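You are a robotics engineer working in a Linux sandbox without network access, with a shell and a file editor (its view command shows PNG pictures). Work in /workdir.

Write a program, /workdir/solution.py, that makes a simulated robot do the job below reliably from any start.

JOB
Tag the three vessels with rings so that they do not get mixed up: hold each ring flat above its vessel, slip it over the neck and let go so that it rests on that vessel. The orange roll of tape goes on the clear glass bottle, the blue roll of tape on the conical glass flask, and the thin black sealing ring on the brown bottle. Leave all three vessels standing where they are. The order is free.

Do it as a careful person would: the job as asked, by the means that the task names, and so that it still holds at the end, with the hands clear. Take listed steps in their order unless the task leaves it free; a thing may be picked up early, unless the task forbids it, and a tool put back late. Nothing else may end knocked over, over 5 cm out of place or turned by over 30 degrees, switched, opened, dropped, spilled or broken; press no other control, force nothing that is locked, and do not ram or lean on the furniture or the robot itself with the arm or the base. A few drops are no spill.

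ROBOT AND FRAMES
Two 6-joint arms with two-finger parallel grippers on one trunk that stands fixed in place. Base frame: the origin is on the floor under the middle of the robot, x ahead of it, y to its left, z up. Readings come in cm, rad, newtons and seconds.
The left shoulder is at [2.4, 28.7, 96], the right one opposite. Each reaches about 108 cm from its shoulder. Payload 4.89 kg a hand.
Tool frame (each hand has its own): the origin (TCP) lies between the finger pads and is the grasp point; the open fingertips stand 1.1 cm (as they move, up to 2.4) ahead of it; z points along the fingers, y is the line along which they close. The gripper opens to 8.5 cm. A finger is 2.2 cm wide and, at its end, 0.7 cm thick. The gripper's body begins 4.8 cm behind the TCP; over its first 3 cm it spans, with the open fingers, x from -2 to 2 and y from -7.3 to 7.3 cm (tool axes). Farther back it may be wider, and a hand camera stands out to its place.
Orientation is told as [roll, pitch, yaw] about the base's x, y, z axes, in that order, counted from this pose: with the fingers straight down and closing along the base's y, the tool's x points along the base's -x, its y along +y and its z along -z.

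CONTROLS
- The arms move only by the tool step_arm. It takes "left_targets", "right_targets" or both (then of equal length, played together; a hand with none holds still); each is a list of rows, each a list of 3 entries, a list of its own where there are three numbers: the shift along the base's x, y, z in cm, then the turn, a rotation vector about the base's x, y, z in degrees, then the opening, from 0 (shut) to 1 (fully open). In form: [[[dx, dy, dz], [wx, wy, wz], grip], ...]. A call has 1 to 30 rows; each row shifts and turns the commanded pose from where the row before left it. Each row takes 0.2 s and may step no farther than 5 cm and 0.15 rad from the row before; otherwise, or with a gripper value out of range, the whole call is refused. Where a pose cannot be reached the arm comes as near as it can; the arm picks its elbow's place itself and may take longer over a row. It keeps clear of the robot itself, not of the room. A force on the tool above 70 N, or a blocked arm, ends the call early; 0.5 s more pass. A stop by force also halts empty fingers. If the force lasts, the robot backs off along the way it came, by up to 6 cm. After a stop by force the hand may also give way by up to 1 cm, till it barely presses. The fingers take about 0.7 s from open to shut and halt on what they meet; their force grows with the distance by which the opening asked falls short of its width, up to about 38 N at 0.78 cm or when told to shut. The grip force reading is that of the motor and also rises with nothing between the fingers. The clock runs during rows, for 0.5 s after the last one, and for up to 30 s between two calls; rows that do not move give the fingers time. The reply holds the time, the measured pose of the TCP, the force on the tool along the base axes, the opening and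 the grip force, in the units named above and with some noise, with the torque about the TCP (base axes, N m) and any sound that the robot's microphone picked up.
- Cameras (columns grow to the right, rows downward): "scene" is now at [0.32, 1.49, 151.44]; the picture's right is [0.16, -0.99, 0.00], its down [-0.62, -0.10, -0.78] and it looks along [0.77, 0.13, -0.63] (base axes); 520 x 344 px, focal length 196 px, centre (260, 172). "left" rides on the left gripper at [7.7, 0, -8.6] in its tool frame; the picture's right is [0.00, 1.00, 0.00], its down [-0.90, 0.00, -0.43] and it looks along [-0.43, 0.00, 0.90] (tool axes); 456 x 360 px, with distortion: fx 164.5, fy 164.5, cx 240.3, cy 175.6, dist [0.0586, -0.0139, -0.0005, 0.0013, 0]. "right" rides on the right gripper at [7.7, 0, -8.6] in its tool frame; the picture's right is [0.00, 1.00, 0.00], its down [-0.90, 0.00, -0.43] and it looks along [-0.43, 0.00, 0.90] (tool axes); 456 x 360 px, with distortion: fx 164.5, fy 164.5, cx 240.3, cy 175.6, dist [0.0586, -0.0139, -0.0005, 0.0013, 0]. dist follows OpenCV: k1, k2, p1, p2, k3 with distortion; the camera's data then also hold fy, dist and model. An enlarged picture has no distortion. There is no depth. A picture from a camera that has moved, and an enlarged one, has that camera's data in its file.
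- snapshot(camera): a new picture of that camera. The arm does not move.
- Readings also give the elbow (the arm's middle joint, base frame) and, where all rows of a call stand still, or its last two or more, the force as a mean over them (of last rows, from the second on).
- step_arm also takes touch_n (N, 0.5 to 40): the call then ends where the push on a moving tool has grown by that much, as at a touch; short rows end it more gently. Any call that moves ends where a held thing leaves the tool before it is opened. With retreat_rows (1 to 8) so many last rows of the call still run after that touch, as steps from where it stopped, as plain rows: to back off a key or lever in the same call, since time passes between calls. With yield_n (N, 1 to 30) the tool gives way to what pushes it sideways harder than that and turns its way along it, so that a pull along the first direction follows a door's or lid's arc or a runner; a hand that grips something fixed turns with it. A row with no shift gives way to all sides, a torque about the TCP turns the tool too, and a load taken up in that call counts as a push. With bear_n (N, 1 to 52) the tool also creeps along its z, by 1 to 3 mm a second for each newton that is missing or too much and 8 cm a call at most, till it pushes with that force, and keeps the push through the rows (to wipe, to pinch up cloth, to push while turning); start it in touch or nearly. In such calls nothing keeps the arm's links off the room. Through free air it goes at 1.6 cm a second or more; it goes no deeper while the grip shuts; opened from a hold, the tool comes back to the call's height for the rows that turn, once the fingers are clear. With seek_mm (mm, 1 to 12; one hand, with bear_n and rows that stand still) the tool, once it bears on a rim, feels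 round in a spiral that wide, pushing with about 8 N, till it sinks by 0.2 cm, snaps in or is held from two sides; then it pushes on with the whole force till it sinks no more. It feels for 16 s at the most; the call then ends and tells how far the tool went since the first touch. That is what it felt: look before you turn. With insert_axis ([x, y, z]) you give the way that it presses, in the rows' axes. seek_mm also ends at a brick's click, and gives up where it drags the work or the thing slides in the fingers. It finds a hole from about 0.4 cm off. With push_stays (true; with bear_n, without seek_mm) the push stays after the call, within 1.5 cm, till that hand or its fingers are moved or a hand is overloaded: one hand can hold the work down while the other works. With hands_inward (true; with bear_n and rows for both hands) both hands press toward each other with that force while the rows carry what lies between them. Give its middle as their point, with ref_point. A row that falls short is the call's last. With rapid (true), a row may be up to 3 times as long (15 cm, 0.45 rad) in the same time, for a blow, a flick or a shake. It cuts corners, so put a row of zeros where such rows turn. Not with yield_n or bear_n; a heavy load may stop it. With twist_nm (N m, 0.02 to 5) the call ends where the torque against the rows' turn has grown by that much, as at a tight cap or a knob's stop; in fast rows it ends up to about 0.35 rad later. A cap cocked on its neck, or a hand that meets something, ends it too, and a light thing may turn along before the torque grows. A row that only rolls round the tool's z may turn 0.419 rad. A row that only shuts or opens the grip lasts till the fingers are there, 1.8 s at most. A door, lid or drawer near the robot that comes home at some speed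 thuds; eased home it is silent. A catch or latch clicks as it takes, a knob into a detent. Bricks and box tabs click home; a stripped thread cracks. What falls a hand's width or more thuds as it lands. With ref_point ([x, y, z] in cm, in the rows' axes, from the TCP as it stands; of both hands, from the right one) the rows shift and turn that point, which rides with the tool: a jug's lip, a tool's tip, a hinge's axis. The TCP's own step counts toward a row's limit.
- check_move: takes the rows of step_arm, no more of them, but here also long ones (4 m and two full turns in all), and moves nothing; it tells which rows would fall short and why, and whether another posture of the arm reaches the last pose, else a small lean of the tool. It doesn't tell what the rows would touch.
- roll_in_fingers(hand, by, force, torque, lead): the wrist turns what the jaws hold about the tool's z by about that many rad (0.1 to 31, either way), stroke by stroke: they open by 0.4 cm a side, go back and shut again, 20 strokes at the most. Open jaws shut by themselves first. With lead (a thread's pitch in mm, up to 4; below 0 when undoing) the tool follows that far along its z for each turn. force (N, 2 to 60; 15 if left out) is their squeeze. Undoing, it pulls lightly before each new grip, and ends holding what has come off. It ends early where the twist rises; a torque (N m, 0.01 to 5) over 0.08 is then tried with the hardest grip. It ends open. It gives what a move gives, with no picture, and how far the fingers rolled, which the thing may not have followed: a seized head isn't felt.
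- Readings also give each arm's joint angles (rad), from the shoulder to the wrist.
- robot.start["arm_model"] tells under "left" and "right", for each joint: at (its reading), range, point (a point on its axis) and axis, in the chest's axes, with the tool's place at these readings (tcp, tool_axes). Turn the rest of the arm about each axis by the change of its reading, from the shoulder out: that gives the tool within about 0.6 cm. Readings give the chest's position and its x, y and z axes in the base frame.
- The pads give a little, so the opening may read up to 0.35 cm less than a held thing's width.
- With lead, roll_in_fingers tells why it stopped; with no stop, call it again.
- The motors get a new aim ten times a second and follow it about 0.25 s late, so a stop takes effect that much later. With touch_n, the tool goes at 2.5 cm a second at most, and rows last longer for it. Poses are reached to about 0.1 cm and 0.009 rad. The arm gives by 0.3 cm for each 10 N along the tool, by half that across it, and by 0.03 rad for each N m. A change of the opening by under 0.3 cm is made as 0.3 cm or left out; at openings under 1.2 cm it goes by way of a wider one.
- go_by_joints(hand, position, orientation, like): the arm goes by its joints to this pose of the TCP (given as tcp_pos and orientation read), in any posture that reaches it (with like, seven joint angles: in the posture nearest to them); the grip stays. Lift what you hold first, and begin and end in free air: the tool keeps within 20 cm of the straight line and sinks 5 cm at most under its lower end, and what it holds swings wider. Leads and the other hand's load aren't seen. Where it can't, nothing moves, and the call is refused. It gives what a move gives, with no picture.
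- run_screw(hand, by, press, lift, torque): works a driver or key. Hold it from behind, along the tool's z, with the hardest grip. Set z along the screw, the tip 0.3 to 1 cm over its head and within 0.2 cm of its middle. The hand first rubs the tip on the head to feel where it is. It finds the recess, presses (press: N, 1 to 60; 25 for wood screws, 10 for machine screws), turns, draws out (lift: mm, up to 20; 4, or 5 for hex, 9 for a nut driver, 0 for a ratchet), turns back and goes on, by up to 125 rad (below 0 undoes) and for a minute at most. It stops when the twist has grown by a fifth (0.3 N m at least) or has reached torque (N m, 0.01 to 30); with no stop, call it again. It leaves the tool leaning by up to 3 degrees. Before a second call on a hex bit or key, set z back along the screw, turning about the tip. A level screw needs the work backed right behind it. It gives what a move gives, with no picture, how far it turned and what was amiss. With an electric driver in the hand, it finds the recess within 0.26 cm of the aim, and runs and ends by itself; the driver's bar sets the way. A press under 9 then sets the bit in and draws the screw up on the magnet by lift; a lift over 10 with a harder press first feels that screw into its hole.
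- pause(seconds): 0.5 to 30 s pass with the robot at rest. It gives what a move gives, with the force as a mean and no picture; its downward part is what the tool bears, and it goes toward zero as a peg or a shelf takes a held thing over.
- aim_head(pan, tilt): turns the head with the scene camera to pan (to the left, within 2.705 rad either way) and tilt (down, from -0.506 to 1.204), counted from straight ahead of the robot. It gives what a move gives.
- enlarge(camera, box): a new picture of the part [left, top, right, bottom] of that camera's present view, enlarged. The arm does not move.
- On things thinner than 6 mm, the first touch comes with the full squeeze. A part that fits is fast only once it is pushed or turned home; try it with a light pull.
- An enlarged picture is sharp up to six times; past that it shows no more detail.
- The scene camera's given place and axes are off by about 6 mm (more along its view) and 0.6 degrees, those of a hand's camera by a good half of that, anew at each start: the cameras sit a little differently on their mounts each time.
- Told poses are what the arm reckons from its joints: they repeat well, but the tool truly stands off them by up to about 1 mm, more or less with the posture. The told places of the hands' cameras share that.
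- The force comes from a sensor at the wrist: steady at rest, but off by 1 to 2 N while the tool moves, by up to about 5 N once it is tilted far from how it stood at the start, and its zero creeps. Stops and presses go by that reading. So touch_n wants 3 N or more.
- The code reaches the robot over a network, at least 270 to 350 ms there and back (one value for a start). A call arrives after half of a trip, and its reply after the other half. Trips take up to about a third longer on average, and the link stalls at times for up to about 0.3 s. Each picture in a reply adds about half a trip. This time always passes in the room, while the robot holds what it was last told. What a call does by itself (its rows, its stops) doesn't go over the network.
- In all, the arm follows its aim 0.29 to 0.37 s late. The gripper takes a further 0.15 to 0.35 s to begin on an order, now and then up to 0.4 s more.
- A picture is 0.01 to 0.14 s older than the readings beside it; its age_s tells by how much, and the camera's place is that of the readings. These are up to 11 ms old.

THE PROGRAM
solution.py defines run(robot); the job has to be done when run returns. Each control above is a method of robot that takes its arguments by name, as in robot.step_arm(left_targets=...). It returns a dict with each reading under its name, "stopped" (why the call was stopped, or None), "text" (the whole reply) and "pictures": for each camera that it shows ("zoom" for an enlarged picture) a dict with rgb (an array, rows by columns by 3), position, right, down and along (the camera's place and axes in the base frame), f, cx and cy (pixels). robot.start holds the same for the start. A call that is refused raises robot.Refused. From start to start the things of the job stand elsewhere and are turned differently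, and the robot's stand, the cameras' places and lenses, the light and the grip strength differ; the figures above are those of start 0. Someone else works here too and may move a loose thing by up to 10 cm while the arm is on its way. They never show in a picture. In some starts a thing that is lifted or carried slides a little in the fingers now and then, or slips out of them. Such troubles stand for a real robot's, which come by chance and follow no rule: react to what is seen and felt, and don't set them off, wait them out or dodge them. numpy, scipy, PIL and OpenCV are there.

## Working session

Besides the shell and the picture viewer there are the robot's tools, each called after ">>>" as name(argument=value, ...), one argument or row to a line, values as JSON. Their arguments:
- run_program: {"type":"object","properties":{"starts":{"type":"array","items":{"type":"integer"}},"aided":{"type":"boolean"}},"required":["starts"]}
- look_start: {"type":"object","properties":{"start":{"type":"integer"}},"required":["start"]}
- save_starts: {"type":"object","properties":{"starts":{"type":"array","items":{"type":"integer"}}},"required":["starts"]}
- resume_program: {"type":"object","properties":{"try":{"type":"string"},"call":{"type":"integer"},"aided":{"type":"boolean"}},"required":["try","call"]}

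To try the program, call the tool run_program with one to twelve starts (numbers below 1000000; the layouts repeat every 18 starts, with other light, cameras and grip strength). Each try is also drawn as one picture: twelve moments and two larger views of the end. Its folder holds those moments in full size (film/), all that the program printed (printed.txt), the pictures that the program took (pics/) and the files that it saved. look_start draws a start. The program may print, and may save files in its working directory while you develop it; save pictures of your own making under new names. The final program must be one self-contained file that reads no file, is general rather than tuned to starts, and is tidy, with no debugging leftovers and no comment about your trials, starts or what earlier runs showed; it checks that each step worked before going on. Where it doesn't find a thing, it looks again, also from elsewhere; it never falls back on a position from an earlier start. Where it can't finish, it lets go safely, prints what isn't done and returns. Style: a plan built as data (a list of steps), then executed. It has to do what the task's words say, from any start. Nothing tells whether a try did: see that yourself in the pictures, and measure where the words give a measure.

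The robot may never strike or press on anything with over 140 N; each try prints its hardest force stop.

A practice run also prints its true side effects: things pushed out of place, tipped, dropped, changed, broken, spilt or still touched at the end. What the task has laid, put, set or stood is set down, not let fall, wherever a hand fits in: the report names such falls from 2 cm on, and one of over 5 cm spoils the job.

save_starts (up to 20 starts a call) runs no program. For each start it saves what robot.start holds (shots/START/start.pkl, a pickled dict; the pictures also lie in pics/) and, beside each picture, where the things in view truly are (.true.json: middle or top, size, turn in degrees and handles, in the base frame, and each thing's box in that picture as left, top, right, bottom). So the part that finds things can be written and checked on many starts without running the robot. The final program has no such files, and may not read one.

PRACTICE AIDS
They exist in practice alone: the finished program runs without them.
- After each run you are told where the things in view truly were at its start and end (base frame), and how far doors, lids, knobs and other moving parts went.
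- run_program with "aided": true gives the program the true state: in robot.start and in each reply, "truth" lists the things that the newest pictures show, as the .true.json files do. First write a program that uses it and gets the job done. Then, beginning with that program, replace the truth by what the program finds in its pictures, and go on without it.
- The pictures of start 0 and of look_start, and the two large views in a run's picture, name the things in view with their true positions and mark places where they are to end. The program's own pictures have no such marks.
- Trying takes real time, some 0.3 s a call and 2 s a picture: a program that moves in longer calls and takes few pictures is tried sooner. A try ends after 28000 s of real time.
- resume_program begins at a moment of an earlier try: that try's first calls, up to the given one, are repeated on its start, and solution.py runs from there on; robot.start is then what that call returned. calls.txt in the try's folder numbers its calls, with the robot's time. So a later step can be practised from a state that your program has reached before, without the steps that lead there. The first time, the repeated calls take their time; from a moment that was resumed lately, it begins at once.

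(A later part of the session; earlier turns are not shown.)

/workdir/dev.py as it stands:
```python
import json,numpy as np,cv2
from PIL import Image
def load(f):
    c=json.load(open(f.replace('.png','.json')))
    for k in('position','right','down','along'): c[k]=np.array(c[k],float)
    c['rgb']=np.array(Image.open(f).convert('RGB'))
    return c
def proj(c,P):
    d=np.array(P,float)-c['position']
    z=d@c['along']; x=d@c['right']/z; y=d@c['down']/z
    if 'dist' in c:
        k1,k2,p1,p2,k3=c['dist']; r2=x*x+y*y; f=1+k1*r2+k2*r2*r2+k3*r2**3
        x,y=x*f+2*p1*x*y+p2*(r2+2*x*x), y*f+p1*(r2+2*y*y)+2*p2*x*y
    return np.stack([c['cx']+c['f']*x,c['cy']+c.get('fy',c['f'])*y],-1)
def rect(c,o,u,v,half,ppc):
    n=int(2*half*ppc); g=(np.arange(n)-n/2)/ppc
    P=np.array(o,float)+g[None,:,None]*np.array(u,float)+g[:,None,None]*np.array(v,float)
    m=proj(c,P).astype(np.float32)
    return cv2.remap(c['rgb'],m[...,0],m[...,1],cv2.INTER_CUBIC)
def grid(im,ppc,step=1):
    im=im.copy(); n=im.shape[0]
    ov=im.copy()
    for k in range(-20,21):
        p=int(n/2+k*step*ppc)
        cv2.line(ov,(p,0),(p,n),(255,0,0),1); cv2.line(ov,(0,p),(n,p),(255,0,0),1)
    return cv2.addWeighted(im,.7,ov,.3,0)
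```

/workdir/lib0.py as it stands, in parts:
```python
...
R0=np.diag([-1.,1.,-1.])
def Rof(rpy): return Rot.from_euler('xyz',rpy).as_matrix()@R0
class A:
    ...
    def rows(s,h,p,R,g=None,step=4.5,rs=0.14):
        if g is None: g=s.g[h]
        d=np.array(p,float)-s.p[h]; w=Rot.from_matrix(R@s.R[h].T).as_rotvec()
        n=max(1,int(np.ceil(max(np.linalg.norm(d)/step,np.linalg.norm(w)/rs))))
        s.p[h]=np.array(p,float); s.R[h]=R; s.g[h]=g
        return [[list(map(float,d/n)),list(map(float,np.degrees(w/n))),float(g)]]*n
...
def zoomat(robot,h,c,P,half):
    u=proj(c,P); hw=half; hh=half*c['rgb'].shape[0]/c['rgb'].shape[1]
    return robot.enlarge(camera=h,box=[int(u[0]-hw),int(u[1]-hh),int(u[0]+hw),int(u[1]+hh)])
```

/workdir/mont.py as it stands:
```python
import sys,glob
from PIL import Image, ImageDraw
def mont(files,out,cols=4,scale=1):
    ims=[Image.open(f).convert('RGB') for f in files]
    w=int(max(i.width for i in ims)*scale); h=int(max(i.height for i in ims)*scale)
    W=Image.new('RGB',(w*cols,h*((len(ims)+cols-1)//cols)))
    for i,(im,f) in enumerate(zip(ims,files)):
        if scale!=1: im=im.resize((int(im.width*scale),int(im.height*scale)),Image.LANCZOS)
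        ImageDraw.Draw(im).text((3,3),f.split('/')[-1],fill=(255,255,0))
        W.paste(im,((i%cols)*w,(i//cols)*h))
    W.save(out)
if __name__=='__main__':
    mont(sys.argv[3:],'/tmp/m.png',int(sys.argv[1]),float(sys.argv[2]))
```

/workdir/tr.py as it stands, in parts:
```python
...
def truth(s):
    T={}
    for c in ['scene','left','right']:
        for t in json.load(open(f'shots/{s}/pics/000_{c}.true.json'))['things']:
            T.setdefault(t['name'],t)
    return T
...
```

View /tmp/m.png

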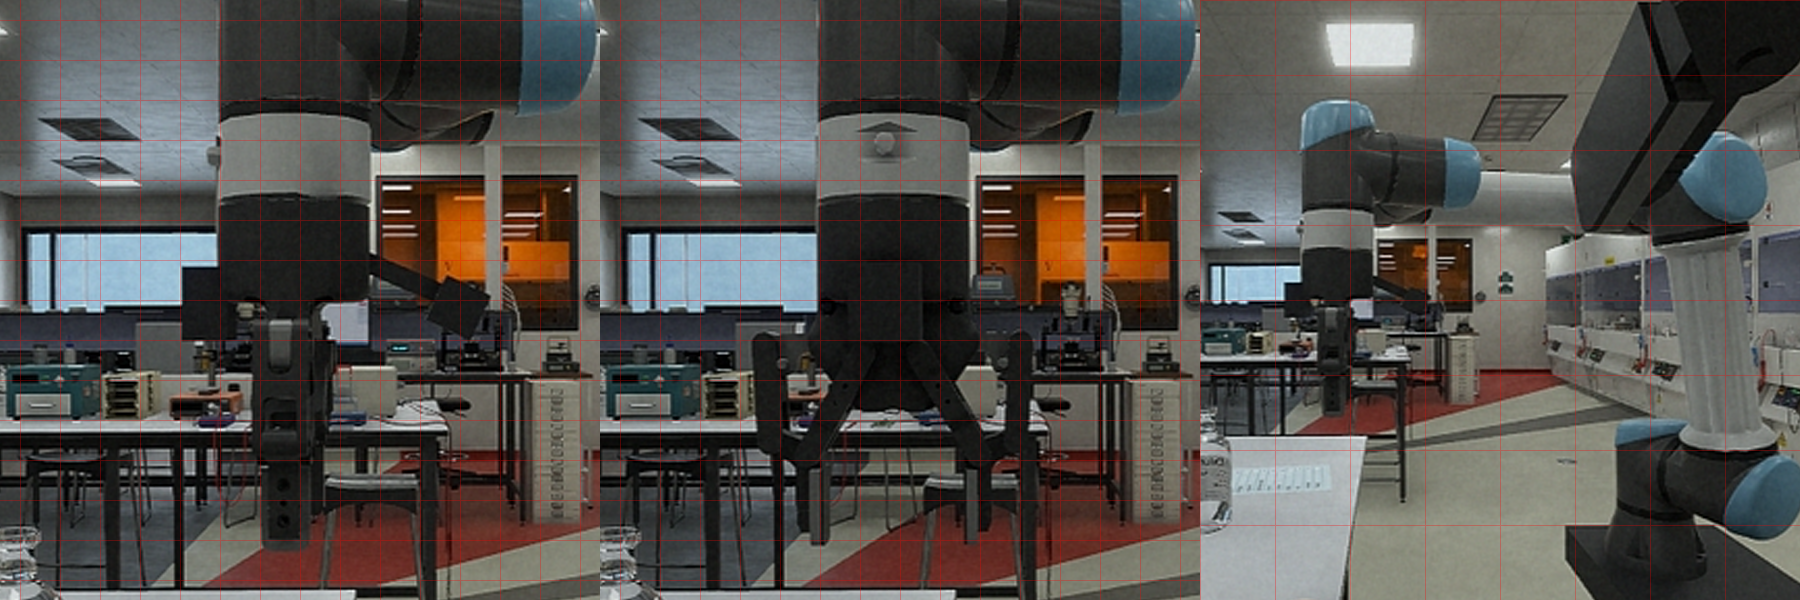

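View /workdir/runs/004_start1/film.png

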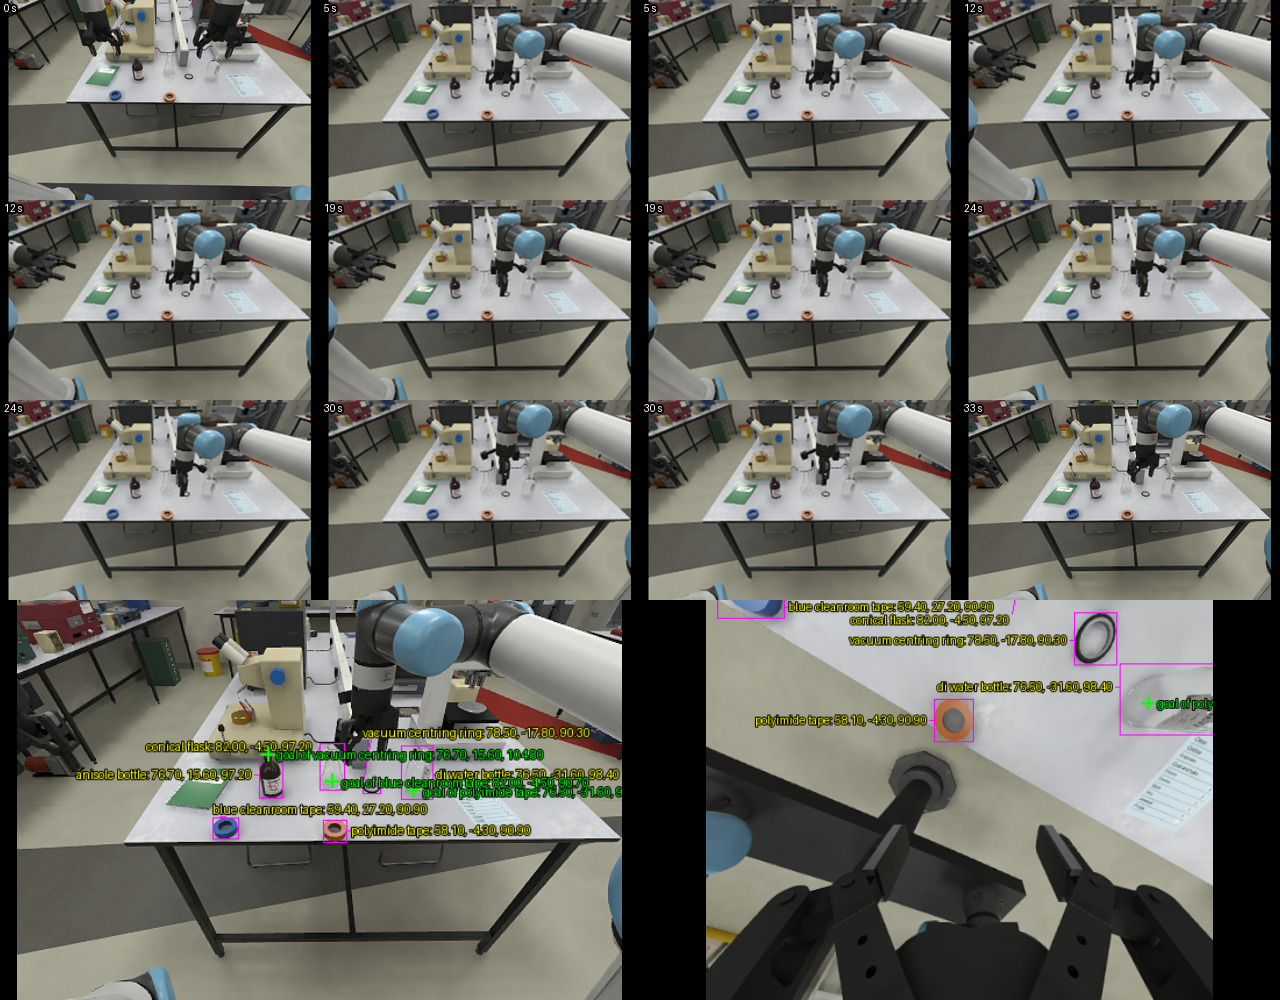

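```bash
cd /workdir; python3 -c "
from dev import *
ims=[]
for s in range(18):
    c=load(f'shots/{s}/pics/000_scene.png')
    im=grid(rect(c,[80,0,90],[0,-1,0],[-1,0,0],75,3),3,10)[120:330]
    cv2.putText(im,str(s),(5,20),0,.7,(255,255,0),2); ims.append(im)
ims+= [ims[0]*0]*2
Image.fromarray(np.vstack([np.hstack(ims[i*4:i*4+4]) for i in range(5)])).save('/tmp/m.png')
"
```

```text
(no output)
```

View /tmp/m.png

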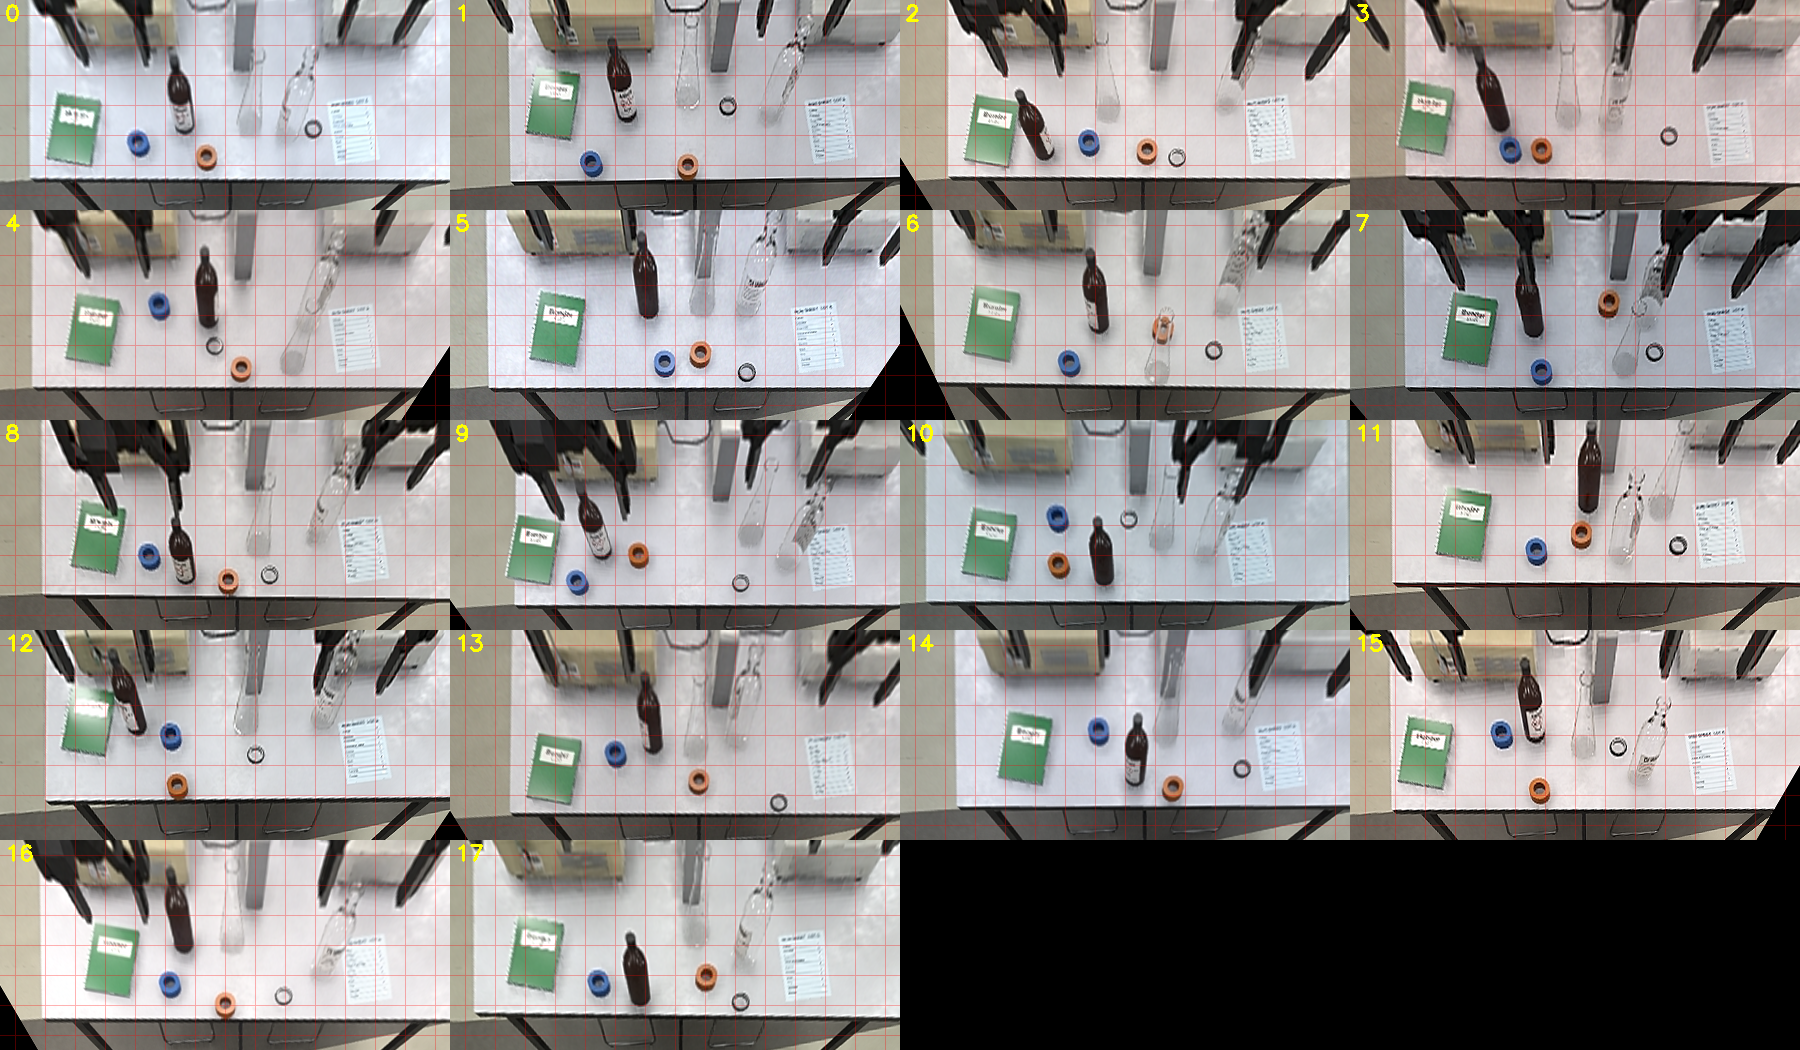

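```bash
cd /workdir; cat > kin.py <<'E'
import numpy as np
UP=np.array([0,0,1.])
def toolR(heading,tilt):
    h=np.array([np.cos(heading),np.sin(heading),0])
    z=np.sin(tilt)*h-np.cos(tilt)*UP; x=np.cos(tilt)*h+np.sin(tilt)*UP
    return np.stack([x,np.cross(z,x),z],1)
def tip(w): return 1.1+np.sqrt(5.75**2-(3.7-(8.5-w)/2)**2)-4.4
HB=[(0,s*y,z,r) for s in(1,-1) for y,z,r in((4.9,0,1.3),(5,-1.7,1.4),(5.5,-3.6,1.9),(5.6,-6,2.2),(5.3,-8,2.2),(2.3,-6.5,2.2))]
HB+=[(0,0,z,4.1) for z in(-10,-13,-16,-19,-22,-26)]+[(8.6,0,-9.6,2.1),(5.5,0,-11.2,1.3),(-4,0,-9.8,2.6)]
HB=np.array(HB,float)
class Kin:
    def __init__(s,start,h):
        m=start['arm_model'][h]; P=np.array(m['point'])+start['chest position']; A=np.array(m['axis'])
        s.base=P[0]; n=A[1]; tcp=np.array(m['tcp'])+start['chest position']; z=np.array(m['tool_axes'])[:,2]
        flat=lambda v:np.linalg.norm(v-(v@n)*n)
        s.upper=flat(P[3]-P[0]); s.fore=flat(P[4]-P[3]); s.hand=(tcp-P[5])@z
        W=tcp-s.hand*z; s.link=np.linalg.norm(W-P[5]); s.side=(W-P[0])@n; s.fo=(P[3]-P[0])@n
    def plane(s,W):
        d=W-s.base; r=np.hypot(d[0],d[1])
        return np.arctan2(d[1],d[0])-np.arcsin(np.clip(s.side/r,-1,1))
    def solve(s,p,R):
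        W=p-s.hand*R[:,2]; a=s.plane(W); u=np.array([np.cos(a),np.sin(a),0]); n=np.array([-u[1],u[0],0])
        a5=np.cross(R[:,2],n); a5/=np.linalg.norm(a5); W1=W-s.link*a5
        r=(W1-s.base)@u; h=W1[2]-s.base[2]; D=np.hypot(r,h)
        slack=s.upper+s.fore-D
        e=np.arctan2(h,r)+np.arccos(np.clip((s.upper**2+D*D-s.fore**2)/(2*s.upper*D),-1,1))
        E=s.base+s.upper*(np.cos(e)*u+np.sin(e)*UP)+s.fo*n; F=W1+(s.fo-s.side)*n
        q6=np.arctan2(np.cross(-a5,R[:,0])@R[:,2],-a5@R[:,0])
        t=np.linspace(0,1,12)[:,None]; t4=np.linspace(0,1,5)[:,None]
        balls=np.vstack([np.c_[p+HB[:,:3]@R.T,HB[:,3]],
            np.c_[W+t4*(W1-2*a5-W),np.full(5,4.2)],np.c_[W1+t4*(F-2*n*np.sign(s.side)-W1),np.full(5,4.3)],np.c_[E+t*(F-E),np.linspace(5.5,4.2,12)]])
        return slack,q6,balls,E
def cylgap(balls,c,r,top):
    dr=np.hypot(balls[:,0]-c[0],balls[:,1]-c[1])-r; dz=balls[:,2]-top
    return (np.where((dr>0)&(dz>0),np.hypot(dr,dz),np.maximum(dr,dz))-balls[:,3]).min()
SH={'anisole bottle':[(3.4,10.5),(2.5,12),(1.3,14.5)],'conical flask':[(4.2,4),(3.2,8),(1.9,14.5)],'di water bottle':[(3.9,12.5),(1.9,16.8)],
 'polyimide tape':[(3.4,1.9)],'blue cleanroom tape':[(3.4,1.9)],'vacuum centring ring':[(2.9,.7)]}
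if __name__=='__main__':
  import pickle; from tr import truth
  for sN in range(18):
    st=pickle.load(open(f'shots/{sN}/start.pkl','rb')); T=truth(sN)
    K={h:Kin(st,h) for h in('left','right')}
    if sN==0:
        for h in K: print(vars(K[h]),K[h].solve(np.array(st[h+'_tcp_pos']),np.diag([-1.,1,-1]))[1::2],st[h+'_elbow'],st[h+'_joint angles'])
    line=f'{sN:2d} '
    for ring,ves,rest,top,tilts in(('polyimide tape','di water bottle',13.3,16.8,[40]),('blue cleanroom tape','conical flask',9.3,14.5,[40]),('vacuum centring ring','anisole bottle',11.3,14.5,[0,-10,-20,40])):
      for tl in tilts:
        th=np.radians(tl); res=[]
        for h in K:
            def best(c,zs,skip):
                out={}
                for hd in np.radians(np.arange(-180,180,6)):
                    R=toolR(hd,th); g=9; sg=set()
                    for z in zs:
                        sl,q6,b,_=K[h].solve(np.array([c[0],c[1],z]),R)
                        if sl<1 or abs(q6)>2.95: g=-99;break
                        if tl>0 and abs(q6)<1.9: g=-99;break
                        if tl<0 and abs(q6)>1.3: g=-99;break
                        sg.add(np.sign(q6) if tl>0 else 0)
                        for n in SH:
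                            if n in skip: continue
                            for r,t in SH[n]: g=min(g,cylgap(b,T[n]['centre'],r,90+t))
                    if g>-99 and len(sg)==1: k=sg.pop(); out[k]=max(out.get(k,-99),g)
                return out
            a=best(T[ring]['centre'],[92,97,102,111],[ring]); b=best(T[ves]['centre'],[90+rest+2,111],[ring,ves])
            for k in a:
                if k in b: res.append((min(a[k],b[k]),h[0],int(k)))
        line+=f'| {ring[:4]}{tl:3d}: '+(('%5.1f %s%2d'%max(res)) if res else '   ---   ')
    print(line)
E
python3 kin.py
```

```text
{'base': array([ 6.01, 42.  , 96.  ]), 'upper': np.float64(42.49772331362691), 'fore': np.float64(39.19902289324226), 'hand': np.float64(24.205440000000003), 'link': np.float64(9.981792377931399), 'side': np.float64(-13.404406073766397), 'fo': np.float64(-0.7028389999999993)} (np.float64(-0.2660606980518503), array([  1.01087978,  42.63389787, 138.20376097])) [1.01, 42.59, 138.22] [0.265, -0.119, 0.0, 1.438, 1.319, 1.571, 0.265]
{'base': array([  6.01, -42.  ,  96.  ]), 'upper': np.float64(42.498426979100316), 'fore': np.float64(39.20395639951971), 'hand': np.float64(24.212972999999995), 'link': np.float64(9.98257438065935), 'side': np.float64(13.397935250379401), 'fo': np.float64(0.7032599999999991)} (np.float64(0.12611899150424888), array([  4.68276361, -41.45939256, 138.48007836])) [4.7, -41.5, 138.5] [0.126, -0.03, 0.0, 1.419, 1.389, 1.571, 0.127]
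 0 | poly 40:   7.1 r 1| blue 40:   7.2 l-1| vacu  0:    ---   | vacu-10:   0.8 r 0| vacu-20:   1.9 r 0| vacu 40:   1.8 r 1
 1 | poly 40:   9.0 r 1| blue 40:   9.0 r-1| vacu  0:    ---   | vacu-10:    ---   | vacu-20:   3.1 r 0| vacu 40:   2.8 r-1
 2 | poly 40:   3.7 r 1| blue 40:   5.2 r-1| vacu  0:   6.4 l 0| vacu-10:   6.0 l 0| vacu-20:   6.2 r 0| vacu 40:   5.7 r 1
 3 | poly 40:   3.7 r 1| blue 40:   2.5 r 1| vacu  0:    ---   | vacu-10:    ---   | vacu-20:    ---   | vacu 40:   8.7 r 1
 4 | poly 40:   5.8 r-1| blue 40:   6.9 l-1| vacu  0:   0.9 l 0| vacu-10:   1.9 r 0| vacu-20:   3.1 r 0| vacu 40:   3.3 r-1
 5 | poly 40:   4.7 r 1| blue 40:   6.2 l-1| vacu  0:    ---   | vacu-10:   8.2 l 0| vacu-20:   9.0 r 0| vacu 40:   7.7 l 1
 6 | poly 40:   0.9 r 1| blue 40:   9.0 r-1| vacu  0:    ---   | vacu-10:   7.4 r 0| vacu-20:   8.4 r 0| vacu 40:   8.3 r 1
 7 | poly 40:   1.7 l 1| blue 40:   9.0 r-1| vacu  0:    ---   | vacu-10:    ---   | vacu-20:   2.4 r 0| vacu 40:   1.9 r 1
 8 | poly 40:   5.2 r 1| blue 40:   4.7 l-1| vacu  0:   3.4 r 0| vacu-10:   4.4 r 0| vacu-20:   5.1 r 0| vacu 40:   5.1 r 1
 9 | poly 40:   7.7 r 1| blue 40:   5.6 r-1| vacu  0:    ---   | vacu-10:   9.0 l 0| vacu-20:   9.0 l 0| vacu 40:   9.0 r-1
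10 | poly 40:   6.8 l-1| blue 40:   5.1 l-1| vacu  0:    ---   | vacu-10:   3.0 r 0| vacu-20:   4.7 l 0| vacu 40:   4.7 l-1
11 | poly 40:   4.2 l-1| blue 40:   7.2 r-1| vacu  0:    ---   | vacu-10:    ---   | vacu-20:   8.7 r 0| vacu 40:   8.1 r 1
12 | poly 40:   9.0 r 1| blue 40:   6.1 r 1| vacu  0:    ---   | vacu-10:   4.6 l 0| vacu-20:   6.5 l 0| vacu 40:   6.8 l 1
13 | poly 40:   5.9 r 1| blue 40:   4.3 l-1| vacu  0:    ---   | vacu-10:   7.3 r 0| vacu-20:   6.6 r 0| vacu 40:   9.0 l-1
14 | poly 40:   8.1 r 1| blue 40:   7.5 l-1| vacu  0:   5.4 r 0| vacu-10:   6.4 r 0| vacu-20:   7.6 r 0| vacu 40:   8.4 r 1
15 | poly 40:   9.0 r-1| blue 40:   5.8 l-1| vacu  0:    ---   | vacu-10:    ---   | vacu-20:   0.7 r 0| vacu 40:  -0.5 l-1
16 | poly 40:   9.0 r 1| blue 40:   7.4 l 1| vacu  0:    ---   | vacu-10:   7.0 l 0| vacu-20:   8.3 l 0| vacu 40:   8.5 r-1
17 | poly 40:   4.4 r-1| blue 40:   5.9 l-1| vacu  0:   4.7 r 0| vacu-10:   5.7 r 0| vacu-20:   6.8 r 0| vacu 40:   6.8 r 1
```

```bash
cd /workdir; python3 - <<'E'
k=open('kin.py').read().split("if __name__")[0]
l=open('lib0.py').read()
open('lib1.py','w').write(l+k+'''
class M:
    def __init__(s,robot):
        s.r=robot; s.last=robot.start; s.K={h:Kin(robot.start,h) for h in('left','right')}; s.g={'left':1.,'right':1.}
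    def pose(s,h): return np.array(s.last[h+'_tcp_pos'],float),Rof(s.last[h+'_orientation'])
    def path(s,h,poses,g=None,step=4.5,rs=.14,**k):
        if g is not None: s.g[h]=g
        p,R=s.pose(h); rows=[]
        for q,Q in poses:
            d=np.array(q)-p; w=Rot.from_matrix(Q@R.T).as_rotvec()
            n=max(1,int(np.ceil(max(np.linalg.norm(d)/step,np.linalg.norm(w)/rs))))
            rows+=[[list(map(float,d/n)),list(map(float,np.degrees(w/n))),float(s.g[h])]]*n
            p,R=np.array(q,float),Q
        for i in range(0,len(rows),30):
            s.last=s.r.step_arm(**{h+'_targets':rows[i:i+30]},**k)
            if s.last['stopped']: print('STOP',s.last['stopped']); break
        return s.last
    def grip(s,h,g):
        s.g[h]=g; s.last=s.r.step_arm(**{h+'_targets':[[[0,0,0],[0,0,0],g]]*2}); s.say(h,'grip')
    def say(s,h,t):
        r=s.last; print(t,r['time'],r[h+'_tcp_pos'],r[h+'_orientation'],'F',r[h+'_force'],'T',r[h+'_torque'],'gap',r[h+'_finger_gap'],r[h+'_grip_force'],'q6',r[h+'_joint angles'][-1], [l for l in r['text'].split('\\n') if ':' not in l or 'sound' in l])
    def psi(s,h,p,psi,tilt):
        hd=0
        for _ in range(8):
            R=toolR(hd,tilt); hd=s.K[h].plane(np.array(p)-s.K[h].hand*R[:,2])+psi
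        return toolR(hd,tilt)
''')
E
cat lib1.py > solution.py; cat >> solution.py <<'E'
def run(robot):
    m=M(robot)
    T={t['name']:t for t in robot.start['truth']}
    robot.aim_head(pan=0,tilt=0.7)
    m.path('left',[([30,50,125],R0)])
    h='right'; th=np.radians(40); ps=np.radians(20)
    p,_=m.pose(h)
    m.path(h,[(p,m.psi(h,p,a,0)) for a in np.radians([150,100,60,20])]+[([65,-15,122],m.psi(h,[65,-15,122],ps,th))]); m.say(h,'flip')
    c=robot.snapshot(camera=h)['pictures'][h]
    for ring,ves,w,hr,clr,rest,top in(('polyimide tape','di water bottle',6.8,1.9,.3,13.3,16.8),('blue cleanroom tape','conical flask',6.8,1.9,.3,9.3,14.5),('vacuum centring ring','anisole bottle',5.7,.7,.08,11.3,14.5)):
        print('=====',ring)
        C=np.array(T[ring]['centre']); C[2]=90; V=np.array(T[ves]['centre']); V[2]=90
        if ring[0]=='v': ps=np.radians(15)
        R=m.psi(h,C+[0,0,2],ps,th)
        off=np.array([0,0,clr])+1.1*R[:,0]-tip(w)*R[:,2]; offt=R.T@off
        m.path(h,[(C+off+[0,0,20],R)],g=1)
        c=robot.snapshot(camera=h)['pictures'][h]
        m.path(h,[(C+off+[0,0,5],R)],g=min(1,(w+1.5)/8.5)); m.say(h,'hover')
        zoomat(robot,h,robot.snapshot(camera=h)['pictures'][h],C,60)
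        m.path(h,[(C+off,R)],step=1,touch_n=6); m.say(h,'down')
        m.grip(h,0)
        zoomat(robot,h,robot.snapshot(camera=h)['pictures'][h],C,70)
        m.path(h,[(C+off+[0,0,19],R)],step=3); m.say(h,'lift')
        R=m.psi(h,V+[0,0,20],ps,th); off=R@offt
        m.path(h,[(V+off+[0,0,19],R),(V+off+[0,0,top+2],R)],step=3); m.say(h,'over')
        c=robot.snapshot(camera=h)['pictures'][h]
        print([t for t in robot.snapshot(camera=h)['truth'] if t['name'] in(ring,ves)])
        zoomat(robot,h,c,V+[0,0,top+2],70)
        zoomat(robot,h,c,V+[0,0,top+2],40)
        m.path(h,[(V+off+[0,0,top+.5],R)],step=1); m.say(h,'near')
        zoomat(robot,h,robot.snapshot(camera=h)['pictures'][h],V+[0,0,top+.5],40)
        m.path(h,[(V+off+[0,0,rest-1],R)],step=.25,touch_n=4); m.say(h,'in')
        r=robot.snapshot(camera=h); print([t for t in r['truth'] if t['name'] in(ring,ves)])
        m.grip(h,1)
        m.path(h,[(V+off+[0,0,20],R)],step=2); m.say(h,'up')
        r=robot.snapshot(camera=h); print([t for t in r['truth'] if t['name'] in(ring,ves)])
        zoomat(robot,h,r['pictures'][h],V+[0,0,rest],50)
E
```

```text
(no output)
```

>>> run_program(
  starts=[1],
  aided=true,
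)

```text
start 1: the program ran to its end; ended at 107 s after 76 calls; force stops 0; side effects: tape n27 tipped; picture: runs/005_start1/film.png
truly, at the start (base frame, cm): polyimide tape middle [58.1, -4.3, 90.9], turned -164.0 degrees; di water bottle middle [76.5, -31.6, 98.4], turned -18.0 degrees; blue cleanroom tape middle [59.4, 27.2, 90.9], turned 132.0 degrees; conical flask middle [82.0, -4.5, 97.2], turned -155.0 degrees; vacuum centring ring middle [78.5, -17.8, 90.3], turned -163.0 degrees; anisole bottle middle [76.7, 15.6, 97.2], turned -63.0 degrees
truly, at the end (base frame, cm): polyimide tape middle [76.5, -31.6, 104.2], turned 171.0 degrees; di water bottle middle [76.5, -31.6, 98.4], turned -18.0 degrees; blue cleanroom tape middle [66.3, -26.0, 90.9], turned -25.0 degrees; conical flask middle [82.0, -4.5, 97.2], turned -155.0 degrees; vacuum centring ring middle [76.7, 15.6, 102.0], turned -140.0 degrees; anisole bottle middle [76.7, 15.6, 97.2], turned -63.0 degrees; wire bonder bond lever middle [94.2, 34.0, 101.1], turned to -0.0 degrees (shut 0.0, open 50.0); bonder logbook cover middle [79.6, 39.6, 91.0], turned to -0.0 degrees (shut 0.0, open 175.0); bonder logbook middle [79.7, 40.0, 90.5], turned -100.0 degrees; wire bonder clamp middle [111.5, 27.7, 104.1], turned to 0.0 degrees (shut 0.0, open 60.0); wire bonder middle [114.5, 23.9, 110.2], turned 180.0 degrees; wire bonder cord middle [110.0, -3.1, 91.7]
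truly, parts that move: microscope objective turret turns from 0 (shut) to 240 (open) degrees: 0 at the start, 0 to 0 on the way, 0 at the end; bonder logbook cover turns from 0 (shut) to 175 (open) degrees: -0 at the start, -0 to -0 on the way, -0 at the end; wire bonder bond lever turns from 0 (shut) to 50 (open) degrees: -0 at the start, -0 to -0 on the way, -0 at the end; wire bonder clamp turns from 0 (shut) to 60 (open) degrees: 0 at the start, 0 to 0 on the way, 0 at the end
, -0.21, -0.07] gap 8.51 0.1 q6 2.866 []
[{'name': 'blue cleanroom tape', 'centre': [66.3, -26.0, 90.9], 'size': [6.8, 6.8, 1.9], 'yaw': -25.0, 'tilt': 180, 'foot_top_z': [90.0, 91.9]}, {'name': 'conical flask', 'centre': [82.0, -4.5, 97.2], 'size': [8.4, 8.4, 14.5], 'yaw': -155.0, 'tilt': 0, 'foot_top_z': [90.0, 104.5]}]
===== vacuum centring ring
hover 79.2 [78.17, -17.91, 97.23] [0.002, 0.696, -2.788] F [-1.3, 0.2, -0.6] T [-0.04, -0.19, -0.09] gap 7.25 0.1 q6 2.937 []
down 83.2 [78.12, -17.98, 92.28] [0.002, 0.695, -2.787] F [-1.5, -0.1, -0.2] T [0.0, -0.18, -0.07] gap 7.25 0.0 q6 2.936 []
grip 85.8 [78.12, -17.99, 92.3] [0.002, 0.698, -2.785] F [-1.2, 0.2, 0.0] T [-0.03, -0.11, -0.08] gap 5.15 33.3 q6 2.936 []
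lift 89.1 [78.13, -17.98, 111.25] [0.002, 0.696, -2.786] F [-1.7, 0.1, -1.3] T [0.0, -0.26, -0.11] gap 5.15 33.8 q6 2.936 []
over 92.7 [76.39, 15.28, 108.78] [-0.007, 0.706, -2.398] F [-0.9, -0.1, -0.8] T [0.04, -0.12, -0.08] gap 5.15 34.2 q6 2.946 []
[{'name': 'vacuum centring ring', 'centre': [76.7, 15.6, 106.8], 'size': [5.9, 5.1, 0.7], 'yaw': -141.0, 'tilt': 1, 'foot_top_z': [106.4, 107.2]}, {'name': 'anisole bottle', 'centre': [76.7, 15.6, 97.2], 'size': [6.8, 6.8, 14.5], 'yaw': -63.0, 'tilt': 0, 'foot_top_z': [90.0, 104.5]}]
near 96.1 [76.43, 15.36, 107.25] [0.002, 0.698, -2.384] F [-0.9, -0.1, -0.9] T [0.05, -0.11, -0.09] gap 5.15 33.6 q6 2.934 []
STOP stopped in row 17 (right hand): the force on the tool changed by as much as was asked; the commanded pose now lies on the row's line, as far along as the tool got
in 101.2 [76.43, 15.29, 103.97] [0.002, 0.698, -2.384] F [-0.8, -0.2, 0.4] T [0.06, -0.17, -0.08] gap 5.15 33.9 q6 2.934 []
[{'name': 'vacuum centring ring', 'centre': [76.7, 15.6, 102.0], 'size': [5.9, 5.1, 0.7], 'yaw': -140.0, 'tilt': 0, 'foot_top_z': [101.7, 102.4]}, {'name': 'anisole bottle', 'centre': [76.7, 15.6, 97.2], 'size': [6.8, 6.8, 14.5], 'yaw': -63.0, 'tilt': 0, 'foot_top_z': [90.0, 104.5]}]
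grip 103.5 [76.43, 15.29, 103.98] [0.002, 0.698, -2.384] F [-1.6, -0.4, -0.7] T [0.08, -0.21, -0.11] gap 8.51 0.1 q6 2.934 []
up 105.5 [76.36, 15.33, 112.27] [0.002, 0.698, -2.392] F [-1.6, -0.1, -1.2] T [0.07, -0.23, -0.17] gap 8.51 0.0 q6 2.943 []
[{'name': 'vacuum centring ring', 'centre': [76.7, 15.6, 102.0], 'size': [5.9, 5.1, 0.7], 'yaw': -140.0, 'tilt': 0, 'foot_top_z': [101.7, 102.4]}, {'name': 'anisole bottle', 'centre': [76.7, 15.6, 97.2], 'size': [6.8, 6.8, 14.5], 'yaw': -63.0, 'tilt': 0, 'foot_top_z': [90.0, 104.5]}]
```

```bash
cd /workdir; cut -c1-220 runs/005_start1/printed.txt | head -32; python3 mont.py 6 0.66 $(ls runs/005_start1/pics/*.png | tail -n +4)
```

```text
flip 9.9 [64.99, -15.03, 121.98] [-0.002, 0.696, -2.656] F [-1.8, -0.3, -1.3] T [0.08, -0.28, -0.1] gap 8.51 0.1 q6 2.868 []
===== polyimide tape
hover 14.4 [57.86, -4.48, 97.34] [0.002, 0.691, -2.461] F [-1.2, -0.2, -0.7] T [0.06, -0.16, -0.09] gap 8.51 0.1 q6 2.868 []
down 18.5 [57.92, -4.47, 92.36] [0.0, 0.7, -2.461] F [-1.3, -0.3, -0.3] T [0.04, -0.15, -0.09] gap 8.51 0.1 q6 2.868 []
grip 21.1 [57.91, -4.47, 92.35] [0.0, 0.698, -2.461] F [-1.4, -0.1, -0.5] T [0.03, -0.15, -0.09] gap 6.28 33.4 q6 2.868 []
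lift 24.4 [57.97, -4.44, 111.32] [0.0, 0.696, -2.461] F [-1.0, -0.3, -1.9] T [0.1, -0.2, -0.1] gap 6.28 33.8 q6 2.868 []
over 27.8 [76.23, -31.61, 111.1] [-0.004, 0.702, -2.918] F [-1.8, 0.4, -0.9] T [-0.07, -0.22, -0.09] gap 6.28 33.2 q6 2.875 []
[{'name': 'polyimide tape', 'centre': [76.5, -31.5, 109.7], 'size': [6.8, 6.8, 1.9], 'yaw': 170.0, 'tilt': 0, 'foot_top_z': [108.7, 110.7]}, {'name': 'di water bottle', 'centre': [76.5, -31.6, 98.4], 'size': [7.8, 7.6, 1
near 31.2 [76.22, -31.66, 109.63] [0.009, 0.7, -2.902] F [-1.9, 0.2, -0.6] T [-0.04, -0.23, -0.08] gap 6.28 33.7 q6 2.862 []
STOP stopped in row 19 (right hand): the force on the tool changed by as much as was asked; the commanded pose now lies on the row's line, as far along as the tool got
in 36.9 [76.25, -31.72, 105.59] [-0.005, 0.695, -2.911] F [-1.6, -0.6, 0.7] T [0.03, -0.23, -0.03] gap 6.28 33.4 q6 2.864 []
[{'name': 'polyimide tape', 'centre': [76.5, -31.6, 104.2], 'size': [6.8, 6.8, 1.9], 'yaw': 170.0, 'tilt': 0, 'foot_top_z': [103.2, 105.1]}, {'name': 'di water bottle', 'centre': [76.5, -31.6, 98.4], 'size': [7.8, 7.6, 1
grip 39.2 [76.25, -31.72, 105.59] [-0.005, 0.695, -2.911] F [-2.0, -0.3, -0.4] T [0.02, -0.24, -0.04] gap 8.49 0.1 q6 2.864 []
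up 41.0 [76.25, -31.59, 112.25] [-0.004, 0.701, -2.918] F [-1.6, 0.8, -0.3] T [-0.11, -0.22, -0.13] gap 8.49 0.0 q6 2.875 []
[{'name': 'polyimide tape', 'centre': [76.5, -31.6, 104.2], 'size': [6.8, 6.8, 1.9], 'yaw': 171.0, 'tilt': 0, 'foot_top_z': [103.2, 105.1]}, {'name': 'di water bottle', 'centre': [76.5, -31.6, 98.4], 'size': [7.8, 7.6, 1
===== blue cleanroom tape
hover 49.8 [59.23, 27.1, 97.36] [0.0, 0.696, -2.094] F [-0.2, -0.5, -0.7] T [0.1, -0.02, -0.06] gap 8.49 0.2 q6 2.869 []
down 53.8 [59.32, 27.01, 92.25] [0.009, 0.7, -2.089] F [-0.4, -0.8, -0.6] T [0.14, -0.05, -0.01] gap 8.49 0.0 q6 2.866 []
grip 56.4 [59.31, 27.02, 92.29] [0.009, 0.7, -2.089] F [-0.3, -0.8, -0.5] T [0.13, -0.04, -0.03] gap 6.44 33.8 q6 2.866 []
lift 59.8 [59.33, 26.98, 111.34] [-0.002, 0.698, -2.094] F [-0.4, -0.8, -1.7] T [0.18, -0.08, -0.05] gap 6.44 32.7 q6 2.868 []
over 63.5 [81.77, -4.66, 108.81] [0.007, 0.702, -2.561] F [-1.3, -0.1, -1.5] T [0.04, -0.19, -0.09] gap 6.44 33.9 q6 2.875 []
[{'name': 'blue cleanroom tape', 'centre': [82.0, -4.5, 107.5], 'size': [6.8, 6.8, 1.9], 'yaw': 105.0, 'tilt': 0, 'foot_top_z': [106.5, 108.4]}, {'name': 'conical flask', 'centre': [82.0, -4.5, 97.2], 'size': [8.4, 8.4, 
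near 66.9 [81.77, -4.63, 107.3] [-0.012, 0.698, -2.562] F [-1.6, 0.0, -1.1] T [0.03, -0.21, -0.11] gap 6.44 33.3 q6 2.871 []
STOP stopped in row 5 (right hand): the force on the tool changed by as much as was asked; the commanded pose now lies on the row's line, as far along as the tool got
in 69.7 [81.77, -4.64, 106.84] [-0.011, 0.698, -2.562] F [-1.7, -0.3, 0.1] T [0.03, -0.2, -0.09] gap 6.44 33.5 q6 2.871 []
[{'name': 'blue cleanroom tape', 'centre': [81.9, -4.5, 105.5], 'size': [6.8, 6.8, 1.9], 'yaw': 105.0, 'tilt': 1, 'foot_top_z': [104.5, 106.5]}, {'name': 'conical flask', 'centre': [82.0, -4.5, 97.2], 'size': [8.4, 8.4, 
grip 72.0 [81.77, -4.64, 106.84] [-0.011, 0.698, -2.562] F [-1.7, -0.4, -0.3] T [0.05, -0.19, -0.1] gap 8.51 0.1 q6 2.871 []
up 73.8 [81.85, -4.63, 112.23] [0.003, 0.698, -2.553] F [-1.3, -0.6, -1.4] T [0.14, -0.21, -0.07] gap 8.51 0.1 q6 2.866 []
[{'name': 'blue cleanroom tape', 'centre': [66.3, -26.0, 90.9], 'size': [6.8, 6.8, 1.9], 'yaw': -25.0, 'tilt': 180, 'foot_top_z': [90.0, 91.9]}, {'name': 'conical flask', 'centre': [82.0, -4.5, 97.2], 'size': [8.4, 8.4, 
===== vacuum centring ring
hover 79.2 [78.17, -17.91, 97.23] [0.002, 0.696, -2.788] F [-1.3, 0.2, -0.6] T [-0.04, -0.19, -0.09] gap 7.25 0.1 q6 2.937 []
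down 83.2 [78.12, -17.98, 92.28] [0.002, 0.695, -2.787] F [-1.5, -0.1, -0.2] T [0.0, -0.18, -0.07] gap 7.25 0.0 q6 2.936 []
```

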